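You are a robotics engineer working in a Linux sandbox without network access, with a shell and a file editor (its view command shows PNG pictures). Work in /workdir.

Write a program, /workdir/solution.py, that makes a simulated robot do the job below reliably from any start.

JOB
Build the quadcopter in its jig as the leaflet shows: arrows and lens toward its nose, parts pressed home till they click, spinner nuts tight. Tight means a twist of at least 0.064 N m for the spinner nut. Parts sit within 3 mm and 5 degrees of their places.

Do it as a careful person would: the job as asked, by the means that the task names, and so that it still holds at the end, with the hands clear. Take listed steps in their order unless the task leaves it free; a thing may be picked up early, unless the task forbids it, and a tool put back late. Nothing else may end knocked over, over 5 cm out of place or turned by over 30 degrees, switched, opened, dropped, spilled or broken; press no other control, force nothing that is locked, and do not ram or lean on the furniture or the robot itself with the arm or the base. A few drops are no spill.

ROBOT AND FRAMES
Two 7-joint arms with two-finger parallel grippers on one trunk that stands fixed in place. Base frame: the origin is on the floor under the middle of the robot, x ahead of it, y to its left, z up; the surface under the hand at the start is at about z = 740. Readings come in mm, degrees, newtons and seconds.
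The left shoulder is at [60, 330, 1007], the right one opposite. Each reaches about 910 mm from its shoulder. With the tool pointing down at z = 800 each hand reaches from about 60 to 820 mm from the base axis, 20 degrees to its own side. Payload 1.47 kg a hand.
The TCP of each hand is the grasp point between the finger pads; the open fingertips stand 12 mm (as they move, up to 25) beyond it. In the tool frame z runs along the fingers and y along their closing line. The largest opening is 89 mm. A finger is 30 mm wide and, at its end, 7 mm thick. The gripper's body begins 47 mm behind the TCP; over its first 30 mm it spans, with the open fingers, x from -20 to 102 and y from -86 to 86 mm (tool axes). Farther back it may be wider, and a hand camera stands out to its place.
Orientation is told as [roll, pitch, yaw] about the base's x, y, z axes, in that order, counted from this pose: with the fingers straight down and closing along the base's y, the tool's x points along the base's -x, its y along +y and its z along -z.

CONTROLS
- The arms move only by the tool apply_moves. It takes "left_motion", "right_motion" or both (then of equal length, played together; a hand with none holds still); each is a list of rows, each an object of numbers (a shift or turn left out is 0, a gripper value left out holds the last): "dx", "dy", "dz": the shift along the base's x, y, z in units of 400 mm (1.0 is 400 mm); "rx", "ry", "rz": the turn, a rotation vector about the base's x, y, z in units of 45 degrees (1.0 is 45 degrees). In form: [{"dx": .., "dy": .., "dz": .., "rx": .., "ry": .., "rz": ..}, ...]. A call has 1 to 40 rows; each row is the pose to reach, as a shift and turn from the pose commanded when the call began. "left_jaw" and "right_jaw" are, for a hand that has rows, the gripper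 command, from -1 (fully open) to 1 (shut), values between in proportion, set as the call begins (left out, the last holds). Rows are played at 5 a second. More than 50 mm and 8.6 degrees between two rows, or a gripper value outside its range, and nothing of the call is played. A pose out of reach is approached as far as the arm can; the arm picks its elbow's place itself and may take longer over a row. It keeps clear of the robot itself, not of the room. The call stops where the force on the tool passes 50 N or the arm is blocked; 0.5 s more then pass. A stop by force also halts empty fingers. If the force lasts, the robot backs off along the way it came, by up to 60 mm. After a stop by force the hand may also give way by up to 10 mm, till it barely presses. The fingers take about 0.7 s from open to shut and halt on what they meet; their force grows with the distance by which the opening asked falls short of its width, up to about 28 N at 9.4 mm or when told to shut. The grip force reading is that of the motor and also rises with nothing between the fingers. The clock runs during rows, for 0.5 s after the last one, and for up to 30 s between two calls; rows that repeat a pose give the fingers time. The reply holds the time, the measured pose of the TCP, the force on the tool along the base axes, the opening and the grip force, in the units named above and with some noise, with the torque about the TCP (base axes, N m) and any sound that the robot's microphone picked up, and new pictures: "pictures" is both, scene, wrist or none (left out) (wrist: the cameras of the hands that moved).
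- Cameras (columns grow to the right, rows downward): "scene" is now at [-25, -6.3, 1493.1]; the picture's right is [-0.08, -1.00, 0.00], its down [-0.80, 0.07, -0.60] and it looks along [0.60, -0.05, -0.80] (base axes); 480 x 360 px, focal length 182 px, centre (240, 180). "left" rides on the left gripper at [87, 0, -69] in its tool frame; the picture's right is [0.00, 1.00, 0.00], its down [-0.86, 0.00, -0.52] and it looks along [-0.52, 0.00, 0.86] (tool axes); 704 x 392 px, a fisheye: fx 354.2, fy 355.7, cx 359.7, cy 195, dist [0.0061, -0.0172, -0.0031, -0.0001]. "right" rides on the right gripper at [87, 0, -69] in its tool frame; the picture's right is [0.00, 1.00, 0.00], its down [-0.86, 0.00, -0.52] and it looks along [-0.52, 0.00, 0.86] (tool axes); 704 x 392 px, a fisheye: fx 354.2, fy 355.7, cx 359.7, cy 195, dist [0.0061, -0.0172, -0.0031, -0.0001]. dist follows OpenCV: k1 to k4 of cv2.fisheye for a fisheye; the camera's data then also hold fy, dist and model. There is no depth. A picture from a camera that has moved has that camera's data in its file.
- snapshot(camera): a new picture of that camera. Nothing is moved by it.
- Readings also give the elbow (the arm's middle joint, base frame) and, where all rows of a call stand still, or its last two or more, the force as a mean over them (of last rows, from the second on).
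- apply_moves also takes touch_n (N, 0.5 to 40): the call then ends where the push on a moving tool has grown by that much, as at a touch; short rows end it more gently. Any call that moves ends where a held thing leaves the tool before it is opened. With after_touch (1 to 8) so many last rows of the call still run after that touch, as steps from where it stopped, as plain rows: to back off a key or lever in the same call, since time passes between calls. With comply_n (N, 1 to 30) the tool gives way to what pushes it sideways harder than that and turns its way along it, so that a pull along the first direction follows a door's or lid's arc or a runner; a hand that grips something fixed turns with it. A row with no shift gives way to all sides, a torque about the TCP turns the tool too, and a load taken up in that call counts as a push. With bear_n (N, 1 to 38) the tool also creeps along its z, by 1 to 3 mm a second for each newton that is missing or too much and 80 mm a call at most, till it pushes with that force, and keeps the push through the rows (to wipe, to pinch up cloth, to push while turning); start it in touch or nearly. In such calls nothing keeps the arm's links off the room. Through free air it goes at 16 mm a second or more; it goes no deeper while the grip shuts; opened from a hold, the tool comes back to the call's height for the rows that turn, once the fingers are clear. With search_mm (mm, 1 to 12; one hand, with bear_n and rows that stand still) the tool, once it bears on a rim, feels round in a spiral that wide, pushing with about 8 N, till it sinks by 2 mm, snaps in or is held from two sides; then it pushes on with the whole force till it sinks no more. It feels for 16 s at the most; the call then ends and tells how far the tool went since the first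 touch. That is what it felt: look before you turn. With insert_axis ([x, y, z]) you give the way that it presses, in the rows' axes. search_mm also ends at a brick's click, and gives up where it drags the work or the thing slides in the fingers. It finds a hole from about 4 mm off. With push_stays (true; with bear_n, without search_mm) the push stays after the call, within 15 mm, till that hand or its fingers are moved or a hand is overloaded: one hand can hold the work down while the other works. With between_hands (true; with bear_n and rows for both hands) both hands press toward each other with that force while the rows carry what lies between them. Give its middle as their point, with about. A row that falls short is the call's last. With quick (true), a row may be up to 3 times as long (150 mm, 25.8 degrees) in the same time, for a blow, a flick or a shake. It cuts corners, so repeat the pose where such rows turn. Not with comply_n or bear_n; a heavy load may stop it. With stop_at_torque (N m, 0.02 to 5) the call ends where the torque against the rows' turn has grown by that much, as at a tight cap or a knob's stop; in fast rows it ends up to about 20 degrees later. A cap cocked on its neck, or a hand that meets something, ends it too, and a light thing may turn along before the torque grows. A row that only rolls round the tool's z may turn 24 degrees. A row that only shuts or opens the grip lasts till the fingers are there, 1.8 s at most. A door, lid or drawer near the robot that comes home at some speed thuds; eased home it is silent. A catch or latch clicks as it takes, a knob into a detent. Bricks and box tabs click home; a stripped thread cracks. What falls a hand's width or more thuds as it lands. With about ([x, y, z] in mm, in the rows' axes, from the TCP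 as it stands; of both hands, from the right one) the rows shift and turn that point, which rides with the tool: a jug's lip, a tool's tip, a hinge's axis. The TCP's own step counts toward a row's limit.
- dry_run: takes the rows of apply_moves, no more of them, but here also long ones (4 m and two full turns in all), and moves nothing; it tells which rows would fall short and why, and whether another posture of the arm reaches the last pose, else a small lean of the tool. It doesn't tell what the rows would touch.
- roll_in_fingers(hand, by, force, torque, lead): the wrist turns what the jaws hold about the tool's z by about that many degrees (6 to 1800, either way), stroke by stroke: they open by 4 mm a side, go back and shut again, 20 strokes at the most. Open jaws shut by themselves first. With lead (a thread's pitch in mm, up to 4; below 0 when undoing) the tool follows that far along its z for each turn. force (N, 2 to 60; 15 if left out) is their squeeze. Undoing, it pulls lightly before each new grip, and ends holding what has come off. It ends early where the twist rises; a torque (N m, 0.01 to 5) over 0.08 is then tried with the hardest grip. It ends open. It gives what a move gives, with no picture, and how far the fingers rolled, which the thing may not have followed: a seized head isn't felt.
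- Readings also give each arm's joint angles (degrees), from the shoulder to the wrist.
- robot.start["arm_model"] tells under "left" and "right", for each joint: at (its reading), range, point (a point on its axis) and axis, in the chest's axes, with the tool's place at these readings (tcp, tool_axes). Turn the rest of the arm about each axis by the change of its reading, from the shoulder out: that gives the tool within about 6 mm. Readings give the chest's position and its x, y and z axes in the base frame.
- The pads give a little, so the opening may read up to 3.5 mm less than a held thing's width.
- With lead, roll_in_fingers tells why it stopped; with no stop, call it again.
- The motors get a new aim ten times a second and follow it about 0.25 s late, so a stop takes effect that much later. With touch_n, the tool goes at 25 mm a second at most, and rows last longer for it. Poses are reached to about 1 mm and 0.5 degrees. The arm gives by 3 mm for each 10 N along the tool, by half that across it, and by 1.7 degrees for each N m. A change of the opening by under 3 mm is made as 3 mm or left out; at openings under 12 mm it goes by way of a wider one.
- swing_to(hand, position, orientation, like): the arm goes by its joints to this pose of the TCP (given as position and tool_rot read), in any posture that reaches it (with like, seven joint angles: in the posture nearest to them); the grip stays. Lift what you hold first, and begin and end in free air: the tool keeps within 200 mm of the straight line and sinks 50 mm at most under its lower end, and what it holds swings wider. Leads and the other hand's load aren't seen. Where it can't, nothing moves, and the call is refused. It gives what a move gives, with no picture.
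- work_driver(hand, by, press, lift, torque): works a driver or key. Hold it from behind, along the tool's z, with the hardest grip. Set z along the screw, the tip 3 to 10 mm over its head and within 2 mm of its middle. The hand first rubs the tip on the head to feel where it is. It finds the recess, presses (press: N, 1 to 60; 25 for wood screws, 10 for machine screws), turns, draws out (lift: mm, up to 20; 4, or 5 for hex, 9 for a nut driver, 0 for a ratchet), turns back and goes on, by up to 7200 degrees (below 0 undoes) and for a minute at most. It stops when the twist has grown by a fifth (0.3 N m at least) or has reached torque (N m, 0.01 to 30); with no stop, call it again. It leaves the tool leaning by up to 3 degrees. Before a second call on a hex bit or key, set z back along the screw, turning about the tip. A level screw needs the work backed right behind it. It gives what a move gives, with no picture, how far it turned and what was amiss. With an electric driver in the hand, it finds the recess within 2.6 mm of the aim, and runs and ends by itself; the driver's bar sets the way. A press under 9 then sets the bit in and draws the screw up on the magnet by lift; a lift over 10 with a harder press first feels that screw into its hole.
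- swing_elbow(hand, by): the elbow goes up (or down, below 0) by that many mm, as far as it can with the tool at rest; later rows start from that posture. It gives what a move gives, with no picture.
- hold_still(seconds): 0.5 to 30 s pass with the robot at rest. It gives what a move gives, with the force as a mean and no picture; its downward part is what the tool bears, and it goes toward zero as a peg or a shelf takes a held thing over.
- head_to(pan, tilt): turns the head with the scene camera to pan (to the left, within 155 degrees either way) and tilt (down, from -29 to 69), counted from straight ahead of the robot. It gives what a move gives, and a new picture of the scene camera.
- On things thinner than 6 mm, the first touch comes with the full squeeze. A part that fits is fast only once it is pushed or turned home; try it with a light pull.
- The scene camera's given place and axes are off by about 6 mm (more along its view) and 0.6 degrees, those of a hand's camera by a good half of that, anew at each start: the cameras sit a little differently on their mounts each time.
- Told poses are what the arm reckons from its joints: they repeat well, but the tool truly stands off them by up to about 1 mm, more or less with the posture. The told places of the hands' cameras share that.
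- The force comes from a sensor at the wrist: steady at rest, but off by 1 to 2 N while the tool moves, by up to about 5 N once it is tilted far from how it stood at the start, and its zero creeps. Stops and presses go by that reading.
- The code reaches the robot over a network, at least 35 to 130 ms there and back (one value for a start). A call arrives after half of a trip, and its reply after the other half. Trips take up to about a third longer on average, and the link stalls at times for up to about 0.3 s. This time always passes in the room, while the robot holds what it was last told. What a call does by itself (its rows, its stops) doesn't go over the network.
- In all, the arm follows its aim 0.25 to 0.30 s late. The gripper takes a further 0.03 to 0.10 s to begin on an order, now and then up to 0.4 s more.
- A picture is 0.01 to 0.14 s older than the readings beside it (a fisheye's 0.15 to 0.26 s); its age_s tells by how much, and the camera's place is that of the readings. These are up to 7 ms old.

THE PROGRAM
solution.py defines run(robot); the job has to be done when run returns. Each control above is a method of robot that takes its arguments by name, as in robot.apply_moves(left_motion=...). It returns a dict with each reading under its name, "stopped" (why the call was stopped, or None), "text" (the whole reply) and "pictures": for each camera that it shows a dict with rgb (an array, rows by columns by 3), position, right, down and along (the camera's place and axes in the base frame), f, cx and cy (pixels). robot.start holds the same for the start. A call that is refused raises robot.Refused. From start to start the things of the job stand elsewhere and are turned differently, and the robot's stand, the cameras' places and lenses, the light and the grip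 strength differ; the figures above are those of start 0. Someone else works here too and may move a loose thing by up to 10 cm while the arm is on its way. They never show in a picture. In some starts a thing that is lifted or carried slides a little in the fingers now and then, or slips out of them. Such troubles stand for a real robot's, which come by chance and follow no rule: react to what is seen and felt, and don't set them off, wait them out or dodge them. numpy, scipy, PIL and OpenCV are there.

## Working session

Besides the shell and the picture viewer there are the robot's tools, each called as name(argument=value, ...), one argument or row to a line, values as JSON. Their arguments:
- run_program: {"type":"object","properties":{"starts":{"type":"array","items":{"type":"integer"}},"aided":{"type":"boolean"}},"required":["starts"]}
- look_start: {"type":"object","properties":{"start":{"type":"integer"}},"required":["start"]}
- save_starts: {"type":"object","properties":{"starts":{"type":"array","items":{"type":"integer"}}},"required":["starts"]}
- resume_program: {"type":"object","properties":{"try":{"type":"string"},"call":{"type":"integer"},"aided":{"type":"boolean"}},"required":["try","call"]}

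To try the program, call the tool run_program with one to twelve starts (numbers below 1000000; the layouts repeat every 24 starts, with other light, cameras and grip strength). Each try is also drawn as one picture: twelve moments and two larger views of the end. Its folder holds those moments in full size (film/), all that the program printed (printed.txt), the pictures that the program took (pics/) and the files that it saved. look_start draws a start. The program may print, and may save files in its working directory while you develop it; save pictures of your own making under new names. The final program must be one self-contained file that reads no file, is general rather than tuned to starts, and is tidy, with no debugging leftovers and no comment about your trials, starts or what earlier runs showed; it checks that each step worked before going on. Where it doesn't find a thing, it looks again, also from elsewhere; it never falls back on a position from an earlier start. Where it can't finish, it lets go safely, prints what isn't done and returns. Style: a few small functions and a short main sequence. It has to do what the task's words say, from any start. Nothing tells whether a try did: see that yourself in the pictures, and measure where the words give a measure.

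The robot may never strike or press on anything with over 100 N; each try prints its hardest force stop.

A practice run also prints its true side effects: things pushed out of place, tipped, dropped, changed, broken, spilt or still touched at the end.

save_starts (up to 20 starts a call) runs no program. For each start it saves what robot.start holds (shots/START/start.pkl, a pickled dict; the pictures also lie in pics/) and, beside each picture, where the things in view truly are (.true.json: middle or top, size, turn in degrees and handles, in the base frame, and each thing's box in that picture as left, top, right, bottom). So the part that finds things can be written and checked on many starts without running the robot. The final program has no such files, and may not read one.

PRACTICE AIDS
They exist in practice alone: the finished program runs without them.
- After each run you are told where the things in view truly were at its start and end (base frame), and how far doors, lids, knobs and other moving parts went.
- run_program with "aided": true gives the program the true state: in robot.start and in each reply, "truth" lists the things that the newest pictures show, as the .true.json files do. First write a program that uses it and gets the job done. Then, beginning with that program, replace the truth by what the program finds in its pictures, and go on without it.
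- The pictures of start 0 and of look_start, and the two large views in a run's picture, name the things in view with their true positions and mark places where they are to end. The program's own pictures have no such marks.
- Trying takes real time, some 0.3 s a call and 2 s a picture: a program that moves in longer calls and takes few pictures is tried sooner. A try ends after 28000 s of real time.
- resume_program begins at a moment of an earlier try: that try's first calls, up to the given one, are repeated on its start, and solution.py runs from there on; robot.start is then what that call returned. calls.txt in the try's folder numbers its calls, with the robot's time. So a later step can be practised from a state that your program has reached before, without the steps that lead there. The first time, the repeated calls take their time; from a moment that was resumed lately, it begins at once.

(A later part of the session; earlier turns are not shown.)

```bash
cd /workdir && ls runs/004_start1 runs/004_start1/pics runs/004_start1/film; head -5 runs/004_start1/printed.txt; head -8 runs/004_start1/calls.txt
```

```text
runs/004_start1:
calls.txt
film
film.png
pics
printed.txt
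solution.py

runs/004_start1/film:
00_0s.png
01_6s.png
02_11s.png
03_11s.png
04_17s.png
05_23s.png
06_29s.png
07_34s.png
08_40s.png
09_40s.png
10_45s.png
11_48s.png

runs/004_start1/pics:
000_left.json
000_left.png
000_right.json
000_right.png
000_scene.json
000_scene.png
005_left.json
005_left.png
008_left.json
008_left.png
012_left.json
012_left.png
015_left.json
015_left.png
019_left.json
019_left.png
022_left.json
022_left.png
026_left.json
026_left.png
029_left.json
029_left.png
033_left.json
033_left.png
036_left.json
036_left.png
040_left.json
040_left.png
043_left.json
043_left.png
047_left.json
047_left.png
050_left.json
050_left.png
054_left.json
054_left.png
057_left.json
057_left.png
['Refused', '__class__', '__delattr__', '__dict__', '__dir__', '__doc__', '__eq__', '__firstlineno__', '__format__', '__ge__', '__getattr__', '__getattribute__', '__getstate__', '__gt__', '__hash__', '__init__', '__init_subclass__', '__le__', '__lt__', '__module__', '__ne__', '__new__', '__reduce__', '__reduce_ex__', '__repr__', '__setattr__', '__sizeof__', '__static_attributes__', '__str__', '__subclasshook__', '__weakref__', '_answer', '_n', 'start']
right -> [ 400. -400. 1070.] [ 0.  -0.1  0. ] got [400.0, -398.7, 1070.3] [0.0, -0.1, -0.1] [65.5, -51.1, -48.7, 121.7, -36.0, 96.1, -154.4] stopped in row 4 (right hand): the arm was blocked (forearm on something outside); the commanded pose is now the measured one 1.7
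left -> [ 671.   -40.  1003.1] [  0. -40.   0.] got [671.9, -39.5, 1004.4] [-0.1, -40.1, 0.2] [45.1, 27.1, -12.1, 89.1, -30.6, 34.5, -123.1] None 4.7
left -> [ 853.3  120.  1046.9] [  0. -42.   0.] got [853.0, 119.0, 1047.5] [0.1, -42.0, -0.1] [19.2, 48.2, -4.2, 51.0, -13.2, 41.1, -155.6] None 8.4
left -> [ 853.3   10.  1046.9] [  0. -42.   0.] got [852.6, 59.4, 1047.2] [0.1, -42.0, 0.0] [23.2, 66.2, -5.2, 18.7, -12.4, 56.4, -154.0] None 11.5
1 1.7 s apply_moves
2 4.7 s apply_moves
3 5.7 s hold_still
4 5.8 s snapshot
5 8.4 s apply_moves
6 9.5 s hold_still
7 9.6 s snapshot
8 11.5 s apply_moves
```

View /workdir/runs/004_start1/film.png

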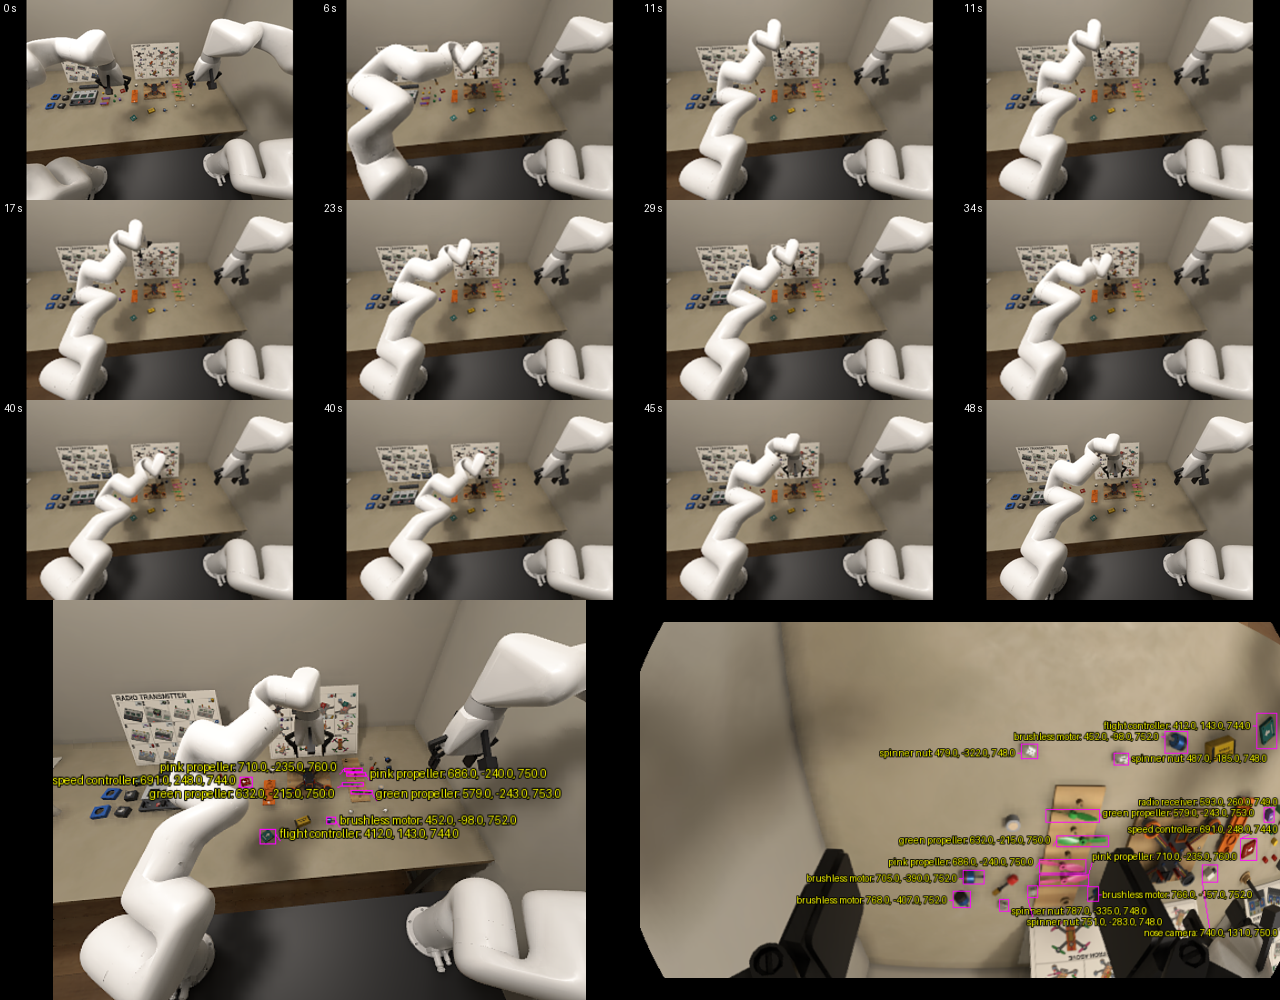

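```bash
cd /workdir && cat > dev/mont.py <<'E'
import sys,cv2,numpy as np
out,cols,sc=sys.argv[1],int(sys.argv[2]),float(sys.argv[3])
fs=sys.argv[4:]
rot=False
if fs[0]=='-r': rot=True; fs=fs[1:]
ims=[]
for f in fs:
    im=cv2.imread(f)
    if rot: im=im[::-1,::-1]
    im=cv2.resize(im,None,fx=sc,fy=sc,interpolation=cv2.INTER_CUBIC if sc>1 else cv2.INTER_AREA)
    cv2.putText(im,f.split('/')[-1][:-4],(4,14),0,0.5,(0,255,255),1)
    ims.append(im)
h=max(i.shape[0] for i in ims); w=max(i.shape[1] for i in ims)
M=np.zeros((h*((len(ims)+cols-1)//cols),w*cols,3),np.uint8)
for k,i in enumerate(ims): M[k//cols*h:k//cols*h+i.shape[0],k%cols*w:k%cols*w+i.shape[1]]=i
cv2.imwrite(out,M)
E
P=runs/004_start1/pics; python3 dev/mont.py v/a.png 2 1 -r $P/005_left.png $P/008_left.png $P/022_left.png $P/029_left.png $P/036_left.png $P/043_left.png
```

```text
(no output)
```

View /workdir/v/a.png

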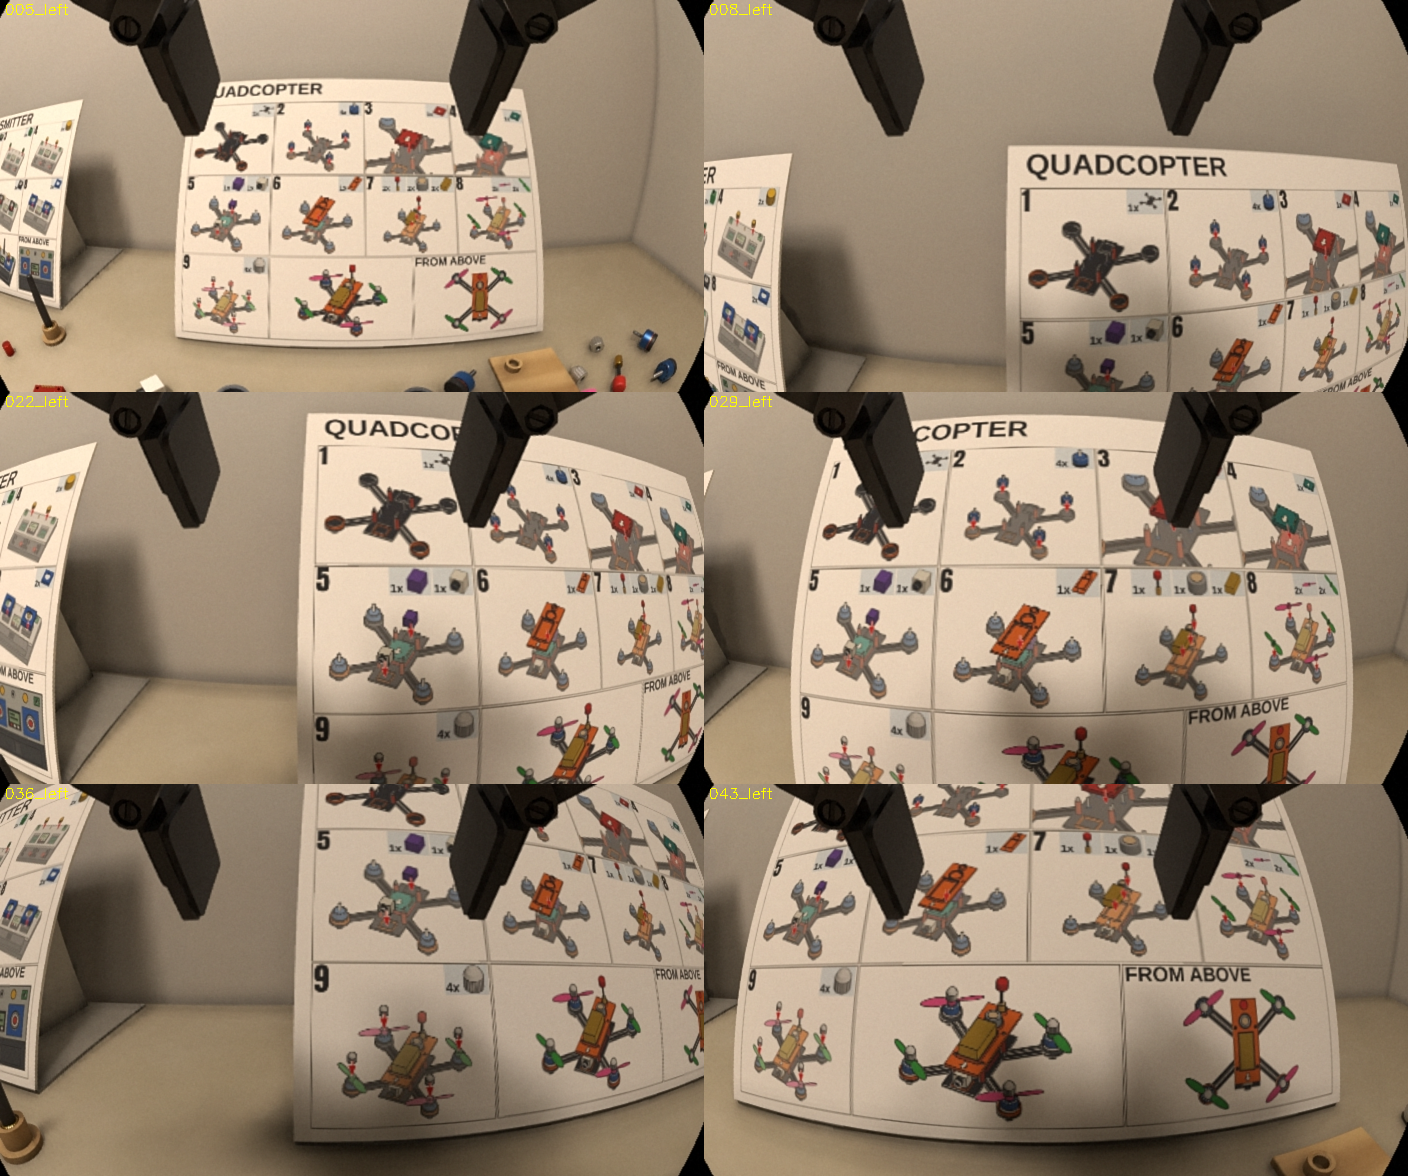

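```bash
cd /workdir && P=runs/004_start1/pics; python3 dev/mont.py v/a.png 1 2 -r $P/050_left.png $P/047_left.png
```

```text
(no output)
```

View /workdir/v/a.png

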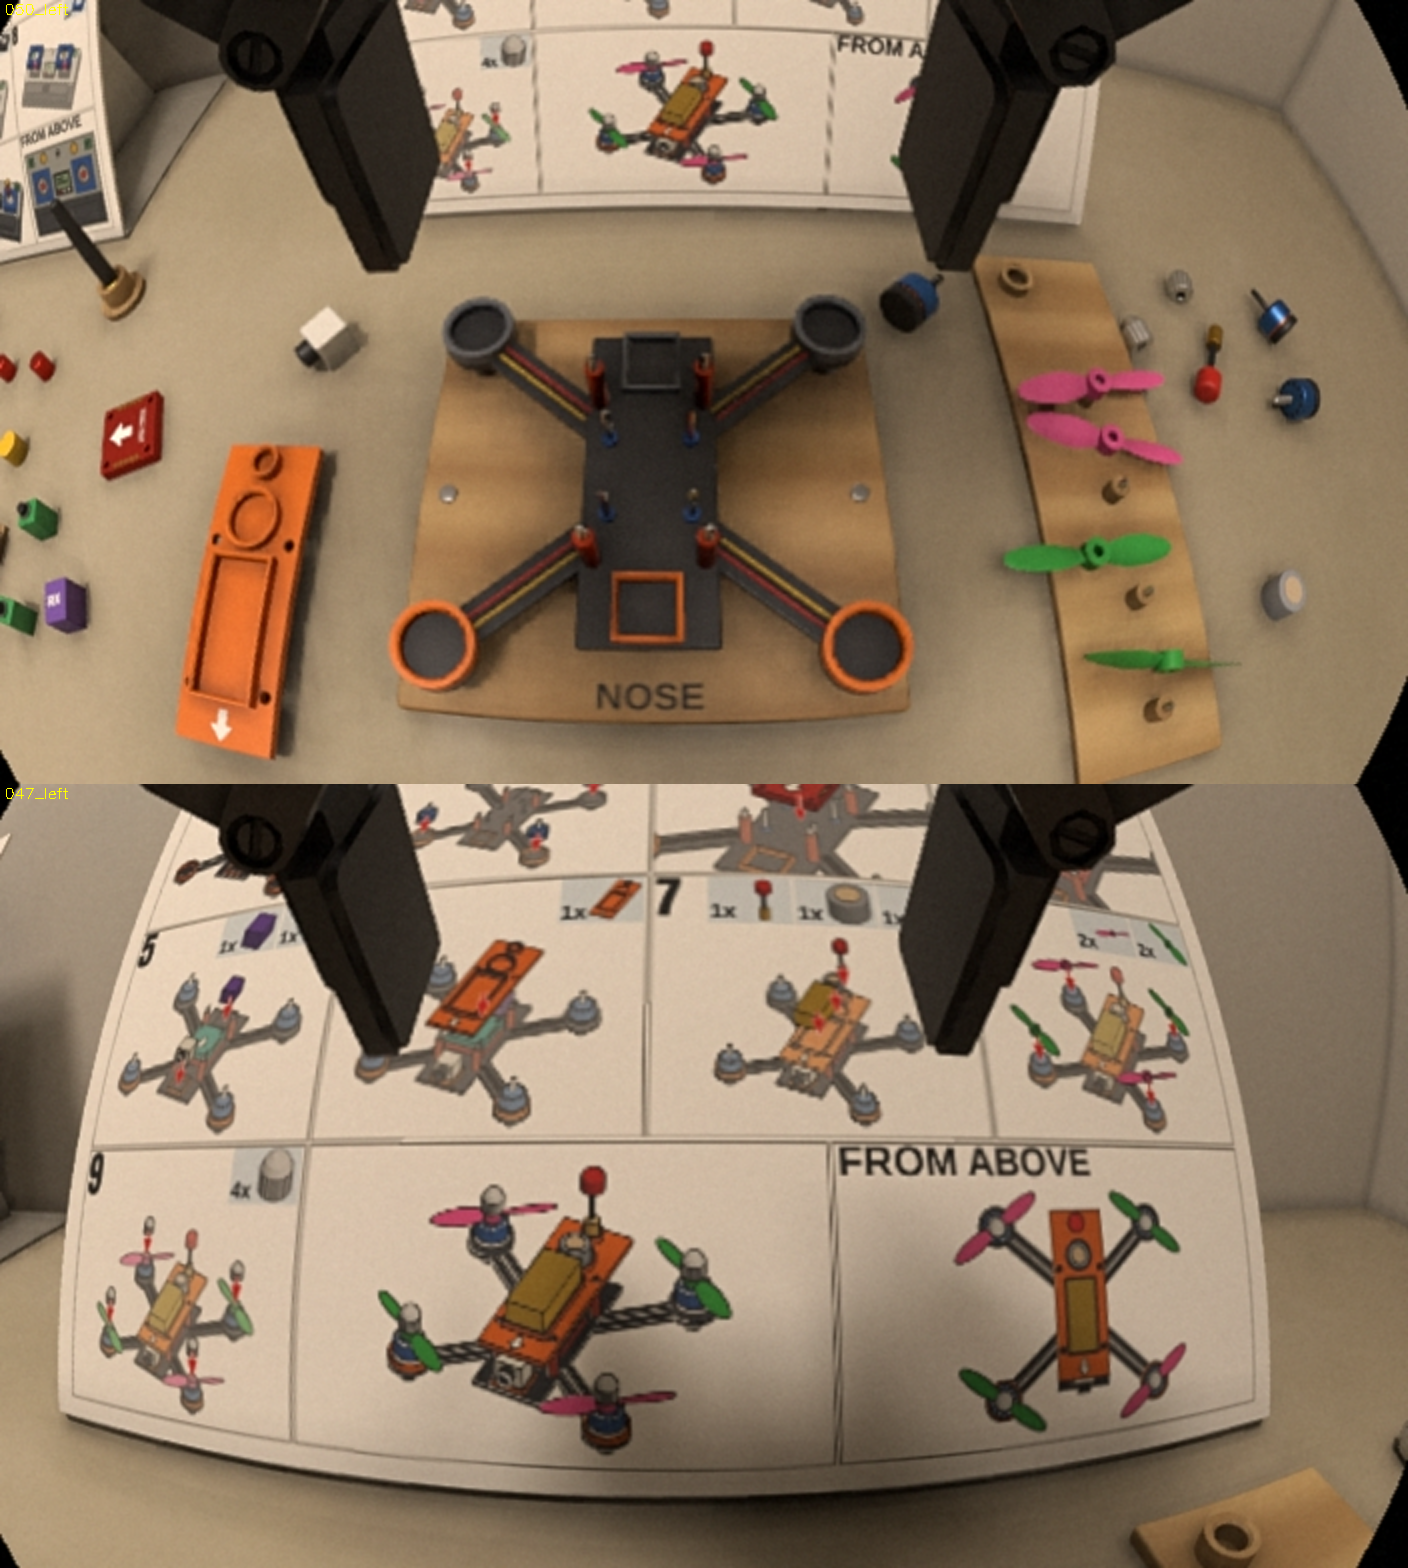

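```bash
cd /workdir && python3 - <<'E'
import json,pickle,numpy as np,cv2
from scipy.spatial.transform import Rotation as Rot
np.set_printoptions(precision=2,suppress=True,linewidth=200)
for s in range(24):
    d=pickle.load(open(f'shots/{s}/start.pkl','rb'))
    T={}
    for c in ('scene','left','right'):
        for t in json.load(open(f'shots/{s}/pics/000_{c}.true.json'))['things']:
            T[(t['name'],tuple(t['centre']))]=t
    far=[]
    for t in T.values():
        r=min(np.hypot(t['centre'][0]-60,t['centre'][1]-y) for y in(330,-330))
        if r>700: far.append(f"{t['name'][:5]}{int(r)}/{int(t['yaw'])}")
    print(s,np.round(d['left_joint angles']).astype(int),np.round(d['right_joint angles']).astype(int),int(d['right_elbow'][1]),far)
# zero-posture geometry
for s in (0,1,5):
  d=pickle.load(open(f'shots/{s}/start.pkl','rb'))
  for h in('left','right'):
    m=d['arm_model'][h]
    T=np.eye(4); P=[];A=[]
    for q,p,a in zip(m['at'],m['point'],m['axis']):
        P.append(T[:3,:3]@p+T[:3,3]);A.append(T[:3,:3]@a)
        R=Rot.from_rotvec(-np.radians(q)*np.array(a)).as_matrix(); E=np.eye(4);E[:3,:3]=R;E[:3,3]=p-R@p;T=T@E
    print(h,np.array(P).tolist().__repr__()[:0],np.array(P).ravel(),np.array(A).round(2).ravel(),T[:3,:3]@m['tcp']+T[:3,3],(T[:3,:3]@np.array(m['tool_axes']).T).T.ravel())
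ims=[]
for s in range(24):
    d=pickle.load(open(f'shots/{s}/start.pkl','rb'))
    im=d['pictures']['scene']['rgb'][60:260,80:400,::-1].copy(); cv2.putText(im,str(s),(3,195),0,0.6,(0,255,255),2); ims.append(im)
cv2.imwrite('v/a.png',np.vstack([np.hstack(ims[i*4:i*4+4]) for i in range(6)]))
E
```

```text
0 [  53   -8  -22  110   -4   78 -149] [-58 -26  45 123  19  77 159] -227 ['brush831/12', 'brush773/7', 'fligh753/-14']
1 [  39  -16  -15  121   -4   74 -154] [  74  -42  -41  125  -26   90 -140] -499 ['brush712/-64', 'brush726/-141', 'spinn727/-20', 'nose 708/-131']
2 [  36   -9    5  105    1   83 -140] [  72  -51  -39  125  -29   98 -138] -534 ['spinn827/178', 'brush765/-144', 'spinn752/-20', 'nose 741/148']
3 [  75  -24  -55  124  -21   71 -151] [  29   -5    1  112    0   74 -150] -316 ['fligh750/-157']
4 [  23    6   14  109   -2   66 -142] [-59 -36  38 120  21  90 152] -196 ['brush810/15', 'spinn715/-152']
5 [  31    9   10   96   -2   75 -139] [-74 -20  50 124  16  71 148] -251 ['speed703/92', 'spinn728/114', 'fligh853/164', 'radio737/39']
6 [  36   -5  -20  117   -2   68 -163] [  55  -25  -30  122  -12   81 -150] -413 ['brush752/-52', 'brush764/163', 'nose 718/-151']
7 [  40  -22  -18  121   -7   80 -155] [  49  -15  -22  114   -6   80 -151] -365 ['pink 720/-94', 'radio754/77']
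8 [  40  -11  -13  115   -3   76 -152] [  55  -34  -30  120  -16   89 -150] -447 ['brush783/-176', 'brush714/-98', 'spinn777/19', 'fligh714/162', 'radio772/14']
9 [  52   -8  -22  116   -3   71 -149] [  78  -36  -44  119  -24   89 -139] -476 ['spinn832/22', 'brush768/-35', 'fligh737/177', 'radio724/-94']
10 [  61  -25  -23  121  -10   83 -138] [  66  -33  -38  126  -20   82 -144] -458 ['spinn721/72', 'radio761/-128']
11 [  48  -10  -19  115   -3   74 -150] [  58  -27  -21  120   -9   85 -140] -416 ['brush836/173', 'nose 708/-11']
12 [  68  -19  -51  122  -16   72 -156] [  33  -18  -11  127   -4   71 -156] -360 ['spinn738/-176', 'brush706/94']
13 [  61  -28  -23  121  -11   85 -138] [  81  -31  -48  122  -23   82 -138] -456 ['speed707/-147', 'brush730/122']
14 [  40  -10  -13  119   -2   71 -152] [-71 -32  56 116  26  84 158] -191 ['brush714/141', 'nose 730/-23', 'radio794/-124']
15 [  33   -6    9  107    1   79 -138] [-61 -34  33 125  18  85 145] -203 ['fligh813/107']
16 [  66  -35  -26  121  -15   91 -137] [  71  -19  -49  124  -15   70 -151] -403 ['spinn778/-121', 'radio760/66']
17 [  49  -11  -20  113   -4   77 -150] [  80  -32  -46  120  -23   84 -139] -458 ['speed746/138', 'fligh811/167']
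18 [  52  -20  -15  115   -5   84 -141] [-98 -24  85 110  25  74 159] -222 ['spinn718/-88', 'spinn824/45', 'brush751/94', 'radio733/81']
19 [  33  -12    5  110    1   81 -142] [  76  -40  -42  120  -25   91 -139] -490 ['brush775/171', 'spinn732/53', 'fligh759/126', 'nose 732/14']
20 [  39  -13  -14  123   -3   70 -153] [  57  -20  -30  116  -10   81 -149] -392 ['pink 707/-83', 'spinn795/170', 'spinn796/115', 'nose 717/167', 'radio793/83']
21 [  82  -48  -44  122  -31   95 -134] [  37  -12    2  112    0   80 -142] -336 ['brush700/93', 'spinn834/74', 'radio717/90']
22 [  34   -9   -6  116   -1   73 -152] [  83  -19  -51  120  -16   73 -141] -400 ['spinn754/104', 'spinn740/29']
23 [  61  -23  -22  119   -9   83 -138] [  58  -21  -30  119  -11   80 -149] -398 ['speed724/-17']
left  [ 60.   330.     0.    60.   330.     0.    59.98 329.98 293.03 112.45 329.97 292.97  34.86 330.03 635.43  34.86 330.03 635.43 -41.2  329.99 732.42] [ 0.  0. -1. -0.  1.  0.  0.  0. -1. -0.  1. -0.  0. -0. -1. -0.  1. -0.  0. -0. -1.] [-41.23 329.95 882.22] [-1.  0. -0. -0. -1.  0. -0.  0.  1.]
right  [  60.   -330.      0.     60.   -330.      0.     60.03 -330.02  293.04  112.53 -329.99  292.95   35.01 -330.    635.43   35.01 -330.    635.43  -40.97 -330.01  732.42] [ 0.  0.  1.  0.  1.  0.  0. -0.  1.  0.  1.  0. -0. -0.  1.  0.  1.  0. -0.  0.  1.] [ -40.98 -330.    882.22] [-1.  0. -0. -0. -1.  0. -0.  0.  1.]
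left  [ 60.   330.     0.    60.   330.     0.    60.06 329.98 293.   112.49 330.03 293.02  35.03 330.02 635.51  35.03 330.02 635.51 -40.99 330.05 732.62] [ 0.  0. -1.  0.  1.  0. -0.  0. -1.  0.  1.  0. -0.  0. -1.  0.  1.  0. -0.  0. -1.] [-40.98 330.13 882.42] [-1.  0.  0. -0. -1. -0.  0. -0.  1.]
right  [  60.   -330.      0.     60.   -330.      0.     59.95 -330.02  293.01  112.47 -330.    292.98   34.93 -329.99  635.48   34.93 -329.99  635.48  -41.02 -330.    732.49] [ 0.  0.  1. -0.  1.  0. -0. -0.  1. -0.  1.  0. -0. -0.  1. -0.  1.  0. -0. -0.  1.] [ -41.   -330.02  882.29] [-1. -0. -0.  0. -1. -0. -0. -0.  1.]
left  [ 60.   330.     0.    60.   330.     0.    59.99 330.06 293.05 112.48 329.99 293.    34.93 329.98 635.48  34.93 329.98 635.48 -41.06 329.99 732.52] [ 0.  0. -1. -0.  1.  0.  0. -0. -1.  0.  1.  0.  0.  0. -1.  0.  1.  0.  0.  0. -1.] [-41.02 330.03 882.32] [-1.  0. -0. -0. -1. -0. -0. -0.  1.]
right  [  60.   -330.      0.     60.   -330.      0.     59.98 -329.98  292.99  112.52 -329.99  292.98   35.   -329.98  635.4    35.   -329.98  635.4   -41.02 -329.95  732.39] [ 0.  0.  1.  0.  1.  0. -0. -0.  1.  0.  1. -0. -0.  0.  1.  0.  1. -0.  0.  0.  1.] [ -41.02 -329.87  882.19] [-1.  0.  0. -0. -1.  0.  0.  0.  1.]
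```

View /workdir/v/a.png

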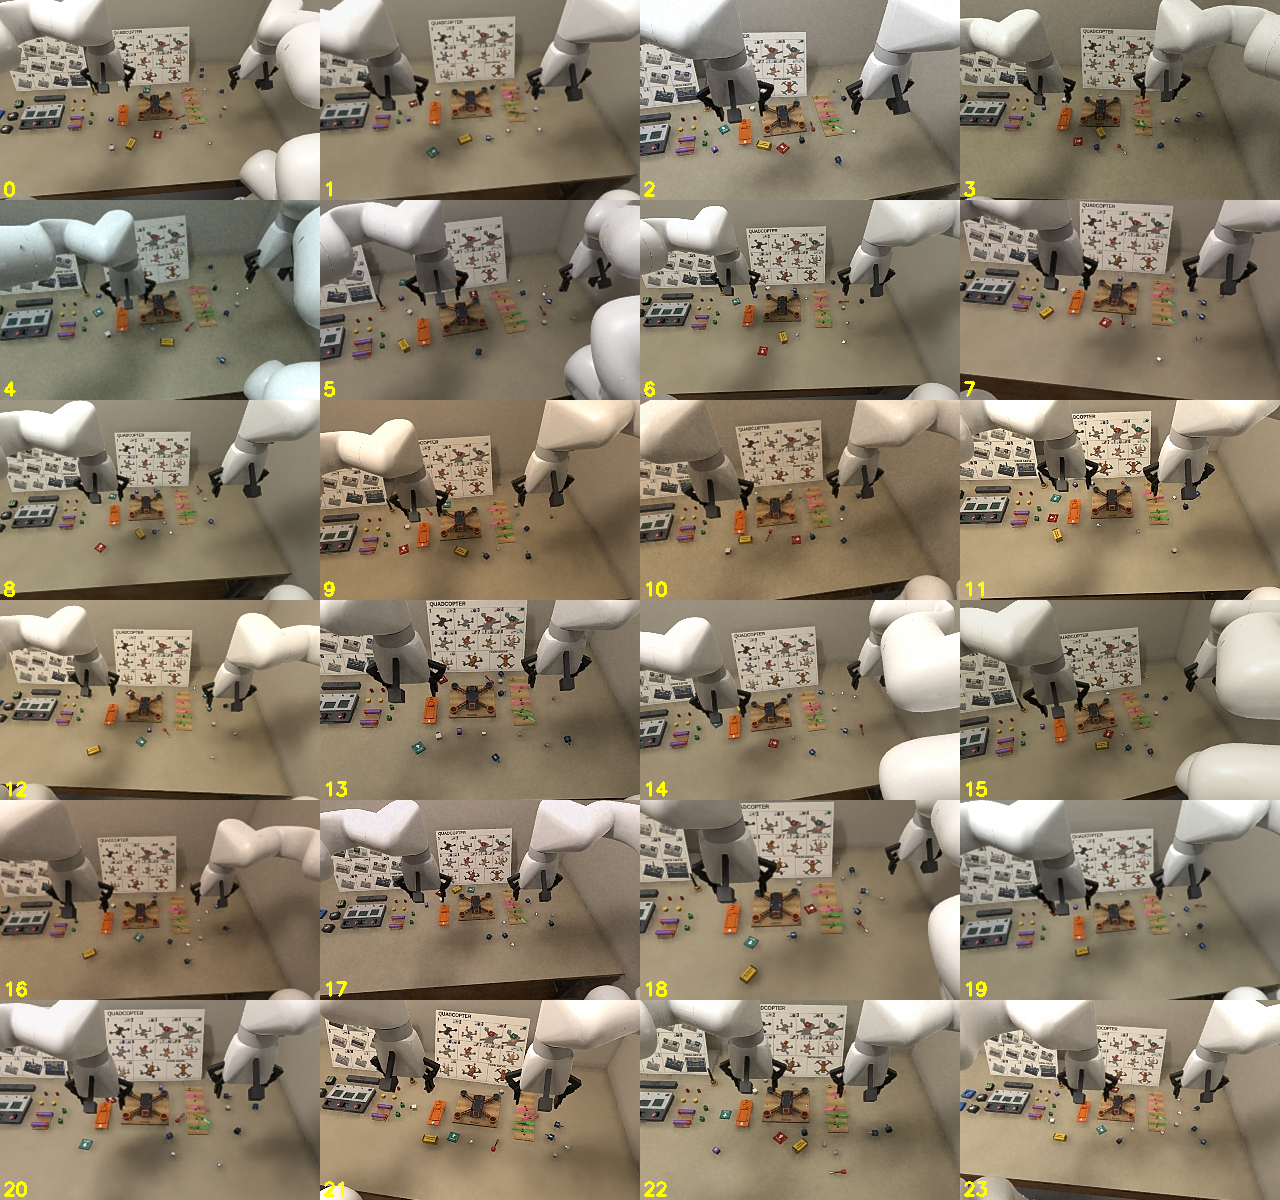

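```bash
cd /workdir && cat > dev/lib0.py <<'E'
import numpy as np, pickle, time
from scipy.spatial.transform import Rotation as Rot
np.set_printoptions(precision=2,suppress=True,linewidth=200)
R0=np.diag([-1.,1,-1])
def rmat(rpy): return Rot.from_euler('xyz',rpy,degrees=True).as_matrix()@R0
def rpy(R): return Rot.from_matrix(R@R0).as_euler('xyz',degrees=True)
def unit(v): return v/np.linalg.norm(v,axis=-1,keepdims=True)
def ik(side,P,R):
    sg=-1 if side=='left' else 1
    S=np.array([60,-330*sg,1007.]); z=R[:,2]
    f=unit(P-S)
    l1,l2=np.hypot(52.5,293),np.hypot(77.5,342.5)
    for _ in range(25):
        n=unit(f-(f@z)*z)
        W=P-246.8*z-76*n-S
        d=np.linalg.norm(W); az=np.arctan2(W[1],W[0]); el=np.arccos(W[2]/d)
        dd=min(d,l1+l2-1e-6)
        a=np.arccos((l1*l1+dd*dd-l2*l2)/(2*l1*dd)); b=np.arccos((l2*l2+dd*dd-l1*l1)/(2*l2*dd))
        q2=el-a-np.arctan2(52.5,293); pf=el+b+np.arctan2(77.5,342.5)
        f=np.array([np.sin(pf)*np.cos(az),np.sin(pf)*np.sin(az),np.cos(pf)])
    y0=np.array([-np.sin(az),np.cos(az),0]); y6=unit(np.cross(f,z))
    q5=np.arctan2(np.cross(y0,y6)@f,y0@y6); q6=np.arccos(f@z); q7=np.arctan2(np.cross(n,R[:,0])@z,n@R[:,0])
    return np.degrees([sg*az,q2,0,pf-q2,sg*q5,q6,sg*q7]), l1+l2-d
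class H:
    def __init__(s,robot):
        s.r=robot; s.last=robot.start; s.n=0; s.log=[]
        s.cmd={h:(np.array(robot.start[h+'_position']),rmat(robot.start[h+'_tool_rot'])) for h in('left','right')}
    def go(s,h,p,R=None,step=45,ang=8,hold=0,**kw):
        p0,Rc=s.cmd[h]; p=np.array(p,float); R=Rc if R is None else R
        rv=Rot.from_matrix(R@Rc.T).as_rotvec(degrees=True); d=p-p0
        n=max(1,int(np.ceil(max(np.linalg.norm(d)/step,np.linalg.norm(rv)/ang))))
        rows=[dict(zip(('dx','dy','dz','rx','ry','rz'),map(float,np.r_[d*i/n/400,rv*i/n/45]))) for i in range(1,n+1)]
        rows+=[rows[-1]]*hold
        if 'jaw' in kw: kw[h+'_jaw']=kw.pop('jaw')
        t=time.time()
        s.last=s.r.apply_moves(**{h+'_motion':rows},**kw)
        s.cmd[h]=(p,R)
        print(h,'->',p.round(1),rpy(R).round(1),'got',s.last[h+'_position'],s.last[h+'_tool_rot'],'F',s.last[h+'_ft_force'],'w',s.last[h+'_grip_width'],s.last[h+'_finger_force'],s.last['stopped'],s.last['clock'],round(time.time()-t,1))
        if s.last['stopped']: s.sync(h)
        return s.last
    def swing(s,h,p,R):
        p=np.array(p,float); q,m=ik(h,p,R); t=time.time()
        if m<3 or abs(q[6])>174: print('no ik',p,q,m); return False
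        try: s.last=s.r.swing_to(hand=h,position=p.tolist(),orientation=rpy(R).tolist(),like=q.tolist())
        except s.r.Refused as e: print('refused',p,q,e); return False
        s.cmd[h]=(p,R)
        print(h,'swing',p.round(1),rpy(R).round(1),q.round(0),'got',s.last[h+'_position'],s.last[h+'_tool_rot'],s.last[h+'_joint angles'],s.last['stopped'],s.last['clock'],round(time.time()-t,1))
        return True
    def sync(s,h): s.cmd[h]=(np.array(s.last[h+'_position']),rmat(s.last[h+'_tool_rot']))
    def snap(s,h,tag=''):
        t=time.time()
        s.r.hold_still(seconds=0.5)
        s.last=s.r.snapshot(camera=h); s.log.append((tag,h,s.last)); print('snap',tag,round(time.time()-t,1)); return s.last['pictures'][h]
    def save(s,name): pickle.dump(s.log,open(name,'wb'))
E
cat dev/lib0.py > solution.py && cat >> solution.py <<'E'
def around(h,side,tag,pt,yaws,z,off=55,tilt=0):
    for yaw in yaws:
        R=rmat([0,tilt,yaw]); p=np.array([pt[0],pt[1],z])-R[:,0]*off
        if ik(side,p,R)[1]<5 or abs(ik(side,p,R)[0][6])>173: print('skip',tag,yaw); continue
        c=h.cmd[side]
        h.go(side,[c[0][0],c[0][1],max(c[0][2],900)])
        if not h.swing(side,[p[0],p[1],900],R): continue
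        h.go(side,p); h.snap(side,f'{tag}_{yaw}')
def run(robot):
    h=H(robot)
    h.swing('right',[400,-330,1000],rmat([0,0,20]))
    h.swing('left',[400,330,1000],rmat([0,0,-60]))
    around(h,'left','jig',[666,-10],[-90,180,90],880,10)
    around(h,'left','deck',[616,140],[0,-90,180,90],820,30)
    around(h,'left','fc',[412,143],[0,-90,180],785)
    around(h,'left','esc',[691,248],[-90,180],810)
    around(h,'left','rx',[593,260],[-90,180,90],800)
    around(h,'left','cam',[740,131],[180,-130],820)
    around(h,'left','bat',[450,0],[0,-90,180,90],800)
    h.go('left',[*h.cmd['left'][0][:2],950]); h.swing('left',[400,330,1000],rmat([0,0,-60]))
    around(h,'right','jig',[666,-10],[-90,180,130],880,10)
    around(h,'right','motor',[452,-98],[0,-90,180,90],790)
    around(h,'right','nut',[479,-322],[40,-50,130,-140],785)
    around(h,'right','prop1',[579,-243],[40,-50,130,-140],795)
    around(h,'right','prop2',[632,-215],[-90,180,90],795)
    around(h,'right','prop3',[690,-238],[-90,180,90],795)
    around(h,'right','puck',[620,-330],[-90,180,90],790)
    around(h,'right','ant',[720,-320],[-90,180,90],790)
    for t in h.last['truth']: print(t)
    h.save('ex1.pkl')
E
```

```text
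(no output)
```

run_program(
  starts=[1],
  aided=true,
)

```text
start 1: the program ran to its end; ended at 363 s after 244 calls; force stops 0; side effects: none; picture: runs/005_start1/film.png
truly, at the start (base frame, mm): green propeller middle [579.0, -243.0, 753.0], turned -102.0 degrees; pink propeller middle [686.0, -240.0, 750.0], turned -105.0 degrees; green propeller middle [632.0, -215.0, 750.0], turned -91.0 degrees; pink propeller middle [710.0, -235.0, 760.0], turned -85.0 degrees; speed controller middle [691.0, 248.0, 744.0], turned -160.0 degrees; brushless motor middle [452.0, -98.0, 752.0], turned 166.0 degrees; spinner nut middle [479.0, -322.0, 748.0], turned -116.0 degrees; brushless motor middle [768.0, -407.0, 752.0], turned -64.0 degrees; spinner nut middle [487.0, -185.0, 748.0], turned -100.0 degrees; brushless motor middle [766.0, -157.0, 752.0], turned -141.0 degrees; spinner nut middle [787.0, -335.0, 748.0], turned -20.0 degrees; brushless motor middle [705.0, -390.0, 752.0], turned 1.0 degrees; spinner nut middle [751.0, -283.0, 748.0], turned -80.0 degrees; flight controller middle [412.0, 143.0, 744.0], turned 38.0 degrees; nose camera middle [740.0, 131.0, 750.0], turned -131.0 degrees; radio receiver middle [593.0, 260.0, 749.0], turned -70.0 degrees
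truly, at the end (base frame, mm): green propeller middle [579.0, -243.0, 753.0], turned -102.0 degrees; pink propeller middle [686.0, -240.0, 750.0], turned -105.0 degrees; green propeller middle [632.0, -215.0, 750.0], turned -91.0 degrees; pink propeller middle [710.0, -235.0, 760.0], turned -85.0 degrees; speed controller middle [691.0, 248.0, 744.0], turned -160.0 degrees; brushless motor middle [452.0, -98.0, 752.0], turned 166.0 degrees; spinner nut middle [479.0, -322.0, 748.0], turned -116.0 degrees; brushless motor middle [768.0, -407.0, 752.0], turned -64.0 degrees; spinner nut middle [487.0, -185.0, 748.0], turned -100.0 degrees; brushless motor middle [766.0, -157.0, 752.0], turned -141.0 degrees; spinner nut middle [787.0, -335.0, 748.0], turned -20.0 degrees; brushless motor middle [705.0, -390.0, 752.0], turned 1.0 degrees; spinner nut middle [751.0, -283.0, 748.0], turned -80.0 degrees; flight controller middle [400.0, 78.0, 744.0], turned 25.0 degrees; nose camera middle [740.0, 131.0, 750.0], turned -131.0 degrees; radio receiver middle [593.0, 260.0, 749.0], turned -70.0 degrees
1, -0.7, 65.9, 0.5, 71.2, 95.4] None 359.4 1.6
right -> [ 720. -265.  790.] [ 0.  0. 90.] got [720.6, -265.0, 791.4] [0.2, 0.0, 90.0] F [-1.0, -0.2, -0.1] w 88.8 0.0 None 361.4 0.9
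snap ant_90 1.7
{'name': 'green propeller', 'centre': [579.0, -243.0, 753.0], 'size': [89.0, 13.0, 8.0], 'yaw': -102.0, 'tilt': 89, 'foot_top_z': [746.0, 759.0]}
{'name': 'pink propeller', 'centre': [686.0, -240.0, 750.0], 'size': [89.0, 13.0, 8.0], 'yaw': -105.0, 'tilt': 180, 'foot_top_z': [746.0, 754.0]}
{'name': 'green propeller', 'centre': [632.0, -215.0, 750.0], 'size': [89.0, 13.0, 8.0], 'yaw': -91.0, 'tilt': 0, 'foot_top_z': [746.0, 754.0]}
{'name': 'pink propeller', 'centre': [710.0, -235.0, 760.0], 'size': [89.0, 13.0, 8.0], 'yaw': -85.0, 'tilt': 0, 'foot_top_z': [756.0, 764.0]}
{'name': 'speed controller', 'centre': [691.0, 248.0, 744.0], 'size': [40.0, 40.0, 8.0], 'yaw': -160.0, 'tilt': 0, 'foot_top_z': [740.0, 748.0]}
{'name': 'brushless motor', 'centre': [452.0, -98.0, 752.0], 'size': [24.0, 24.0, 36.0], 'yaw': 166.0, 'tilt': 90, 'foot_top_z': [738.0, 766.0]}
{'name': 'spinner nut', 'centre': [479.0, -322.0, 748.0], 'size': [16.0, 16.0, 19.0], 'yaw': -116.0, 'tilt': 90, 'foot_top_z': [740.0, 756.0]}
{'name': 'brushless motor', 'centre': [768.0, -407.0, 752.0], 'size': [24.0, 24.0, 36.0], 'yaw': -64.0, 'tilt': 90, 'foot_top_z': [738.0, 766.0]}
{'name': 'spinner nut', 'centre': [487.0, -185.0, 748.0], 'size': [16.0, 16.0, 19.0], 'yaw': -100.0, 'tilt': 90, 'foot_top_z': [740.0, 756.0]}
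{'name': 'brushless motor', 'centre': [766.0, -157.0, 752.0], 'size': [24.0, 24.0, 36.0], 'yaw': -141.0, 'tilt': 90, 'foot_top_z': [738.0, 766.0]}
{'name': 'spinner nut', 'centre': [787.0, -335.0, 748.0], 'size': [16.0, 16.0, 19.0], 'yaw': -20.0, 'tilt': 90, 'foot_top_z': [740.0, 756.0]}
{'name': 'brushless motor', 'centre': [705.0, -390.0, 752.0], 'size': [24.0, 24.0, 36.0], 'yaw': 1.0, 'tilt': 90, 'foot_top_z': [738.0, 766.0]}
{'name': 'spinner nut', 'centre': [751.0, -283.0, 748.0], 'size': [16.0, 16.0, 19.0], 'yaw': -80.0, 'tilt': 90, 'foot_top_z': [738.0, 757.0]}
{'name': 'flight controller', 'centre': [400.0, 78.0, 744.0], 'size': [40.0, 40.0, 8.0], 'yaw': 25.0, 'tilt': 0, 'foot_top_z': [740.0, 748.0]}
{'name': 'nose camera', 'centre': [740.0, 131.0, 750.0], 'size': [19.0, 27.0, 21.0], 'yaw': -131.0, 'tilt': 0, 'foot_top_z': [740.0, 761.0]}
{'name': 'radio receiver', 'centre': [593.0, 260.0, 749.0], 'size': [18.0, 22.0, 18.0], 'yaw': -70.0, 'tilt': 0, 'foot_top_z': [740.0, 758.0]}
```

```bash
cd /workdir; ls runs; R=$(ls -d runs/* | tail -1); ls $R; head -24 $R/printed.txt | cut -c1-260; grep -c snap $R/printed.txt; grep -E "skip|refus|no ik|stopped" $R/printed.txt | cut -c1-250
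```

```text
002_start1
004_start1
005_start1
calls.txt
ex1.pkl
film
film.png
pics
printed.txt
solution.py
right swing [ 400. -330. 1000.] [ 0.  0. 20.] [  0. -27.   0. 137.   0.  70. 160.] got [400.1, -330.2, 1000.5] [-0.1, -0.2, 20.2] [-0.9, -26.8, 0.8, 137.0, 0.3, 69.6, 159.5] None 6.6 2.5
left swing [ 400.  330. 1000.] [  0.   0. -60.] [ -0. -27.   0. 137.  -0.  70. 120.] got [399.8, 330.1, 1000.2] [0.0, -0.1, -60.1] [-1.4, -26.7, 1.2, 136.9, 0.7, 69.7, 119.3] None 12.7 2.4
left -> [ 400.  330. 1000.] [  0.   0. -60.] got [399.9, 330.1, 1000.2] [0.0, -0.1, -60.2] F [0.1, 0.0, 0.1] w 88.8 0.0 None 13.5 0.5
left swing [666. -20. 900.] [  0.   0. -90.] [ 30.  57.   0.  43.  -0.  81. 120.] got [666.0, -20.4, 900.2] [0.1, 0.2, -90.0] [29.6, 56.5, 1.3, 42.6, -1.3, 80.9, 120.5] None 16.2 1.0
left -> [666. -20. 880.] [  0.   0. -90.] got [666.3, -19.3, 879.9] [0.1, 0.1, -90.0] F [0.4, -0.2, -0.1] w 88.8 0.2 None 17.1 0.4
snap jig_-90 1.7
left -> [666. -20. 900.] [  0.   0. -90.] got [666.3, -19.5, 900.1] [0.1, 0.1, -90.0] F [0.1, 0.0, 0.4] w 88.8 0.1 None 19.3 0.4
left swing [656. -10. 900.] [  0.   0. 180.] [30. 50.  0. 54. -0. 76. 30.] got [655.9, -10.3, 900.7] [0.0, 0.1, -179.8] [29.7, 50.1, 0.0, 53.9, -0.1, 75.9, 30.0] None 21.9 1.0
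left -> [656. -10. 880.] [  0.   0. 180.] got [656.3, -10.0, 879.9] [0.0, 0.1, -179.8] F [0.1, 0.0, 0.0] w 88.8 0.2 None 22.8 0.4
snap jig_180 1.7
left -> [656. -10. 900.] [  0.   0. 180.] got [655.8, -9.7, 899.7] [0.0, 0.1, -179.8] F [-0.1, -0.1, 0.4] w 88.8 0.1 None 25.0 0.5
left swing [666.   0. 900.] [ 0.  0. 90.] [ 29.  52.   0.  51.  -0.  77. -61.] got [666.4, -0.2, 900.4] [-0.1, 0.1, 90.0] [28.7, 51.9, -0.2, 50.8, 0.3, 77.2, -61.6] None 27.6 1.0
left -> [666.   0. 880.] [ 0.  0. 90.] got [665.7, -0.1, 879.5] [0.0, 0.1, 90.1] F [0.0, -0.2, -0.1] w 88.8 0.0 None 28.6 0.4
snap jig_90 1.5
left -> [666.   0. 900.] [ 0.  0. 90.] got [666.5, 0.3, 899.8] [-0.1, 0.1, 90.1] F [-0.1, -0.2, 0.5] w 88.8 0.0 None 30.7 0.5
left swing [646. 140. 900.] [0. 0. 0.] [  18.   32.    0.   85.    0.   64. -162.] got [645.7, 140.4, 899.6] [-0.3, -0.1, -0.2] [17.1, 31.5, 1.0, 85.0, -0.3, 63.4, -162.1] None 33.5 1.0
left -> [646. 140. 820.] [0. 0. 0.] got [645.9, 139.8, 819.2] [-0.2, 0.0, -0.1] F [-0.3, -0.2, -0.6] w 88.8 0.0 None 34.6 0.5
snap deck_0 1.4
left -> [646. 140. 900.] [0. 0. 0.] got [645.9, 140.6, 900.0] [-0.3, -0.1, -0.1] F [0.0, -0.1, -0.6] w 88.8 0.1 None 36.9 0.4
left swing [616. 110. 900.] [  0.   0. -90.] [ 22.  28.   0.  90.  -0.  62. 112.] got [616.0, 109.9, 900.4] [0.0, -0.1, -90.0] [21.9, 27.9, -0.4, 90.4, 0.2, 61.6, 111.4] None 43.0 2.2
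left -> [616. 110. 820.] [  0.   0. -90.] got [615.8, 109.7, 820.3] [0.0, -0.1, -90.1] F [0.1, -0.2, 0.3] w 88.8 0.1 None 44.0 0.6
snap deck_-90 1.2
left -> [616. 110. 900.] [  0.   0. -90.] got [615.5, 110.6, 899.6] [0.1, -0.1, -90.1] F [0.0, -0.2, -0.6] w 88.8 0.1 None 46.2 0.4
left swing [586. 140. 900.] [  0.   0. 180.] [ 20.  21.   0. 102.   0.  58.  20.] got [585.6, 139.6, 899.7] [0.1, 0.0, 179.8] [17.2, 20.5, 3.0, 101.7, -1.2, 57.8, 20.5] None 48.8 0.9
48
```

```bash
cd /workdir && cat > dev/vis.py <<'E'
import numpy as np,cv2,pickle
def proj(p,X):
    X=np.asarray(X,float)-p['position']; x=X@p['right']; y=X@p['down']; z=X@p['along']
    r=np.hypot(x,y)+1e-12; t=np.arctan2(r,z); k=p['dist']; t2=t*t
    td=t*(1+t2*(k[0]+t2*(k[1]+t2*(k[2]+t2*k[3]))))
    return np.stack([p['cx']+p['f']*td*x/r,p['cy']+p['fy']*td*y/r],-1)
def crop(p,X,w,h,sc):
    u,v=proj(p,X); M=np.array([[sc,0,sc*(w/2-u)],[0,sc,sc*(h/2-v)]])
    return cv2.warpAffine(np.ascontiguousarray(p['rgb'][...,::-1]),M,(int(w*sc),int(h*sc)),flags=cv2.INTER_CUBIC)
def grid(ims,cols):
    h=max(i.shape[0] for i in ims); w=max(i.shape[1] for i in ims)
    M=np.zeros((h*((len(ims)+cols-1)//cols),w*cols,3),np.uint8)
    for k,i in enumerate(ims): M[k//cols*h:k//cols*h+i.shape[0],k%cols*w:k%cols*w+i.shape[1]]=i
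    return M
def lab(im,t): cv2.putText(im,t,(4,14),0,0.5,(0,255,255),1); return im
def load(f): return [(t,h,r,r['pictures'][h]) for t,h,r in pickle.load(open(f,'rb'))]
E
python3 - <<'E'
import sys; sys.path.insert(0,'dev')
from vis import *
L=load('runs/005_start1/ex1.pkl')
print([t for t,*_ in L])
P={'motor':[452,-98,752],'nut':[479,-322,748],'rx':[593,260,749],'cam':[740,131,750],'puck':[620,-330,745],'ant':[720,-320,745]}
ims=[lab(crop(p,P[t.split('_')[0]],140,120,2.5),t) for t,h,r,p in L if t.split('_')[0] in P]
cv2.imwrite('v/a.png',grid(ims,4))
E
```

```text
['jig_-90', 'jig_180', 'jig_90', 'deck_0', 'deck_-90', 'deck_180', 'deck_90', 'fc_0', 'fc_-90', 'fc_180', 'esc_-90', 'esc_180', 'rx_-90', 'rx_180', 'rx_90', 'cam_180', 'cam_-130', 'bat_0', 'bat_-90', 'bat_180', 'bat_90', 'jig_-90', 'jig_180', 'jig_130', 'motor_0', 'motor_-90', 'motor_180', 'motor_90', 'nut_40', 'nut_-50', 'nut_130', 'nut_-140', 'prop1_40', 'prop1_-50', 'prop1_130', 'prop1_-140', 'prop2_-90', 'prop2_180', 'prop2_90', 'prop3_-90', 'prop3_180', 'prop3_90', 'puck_-90', 'puck_180', 'puck_90', 'ant_-90', 'ant_180', 'ant_90']
```

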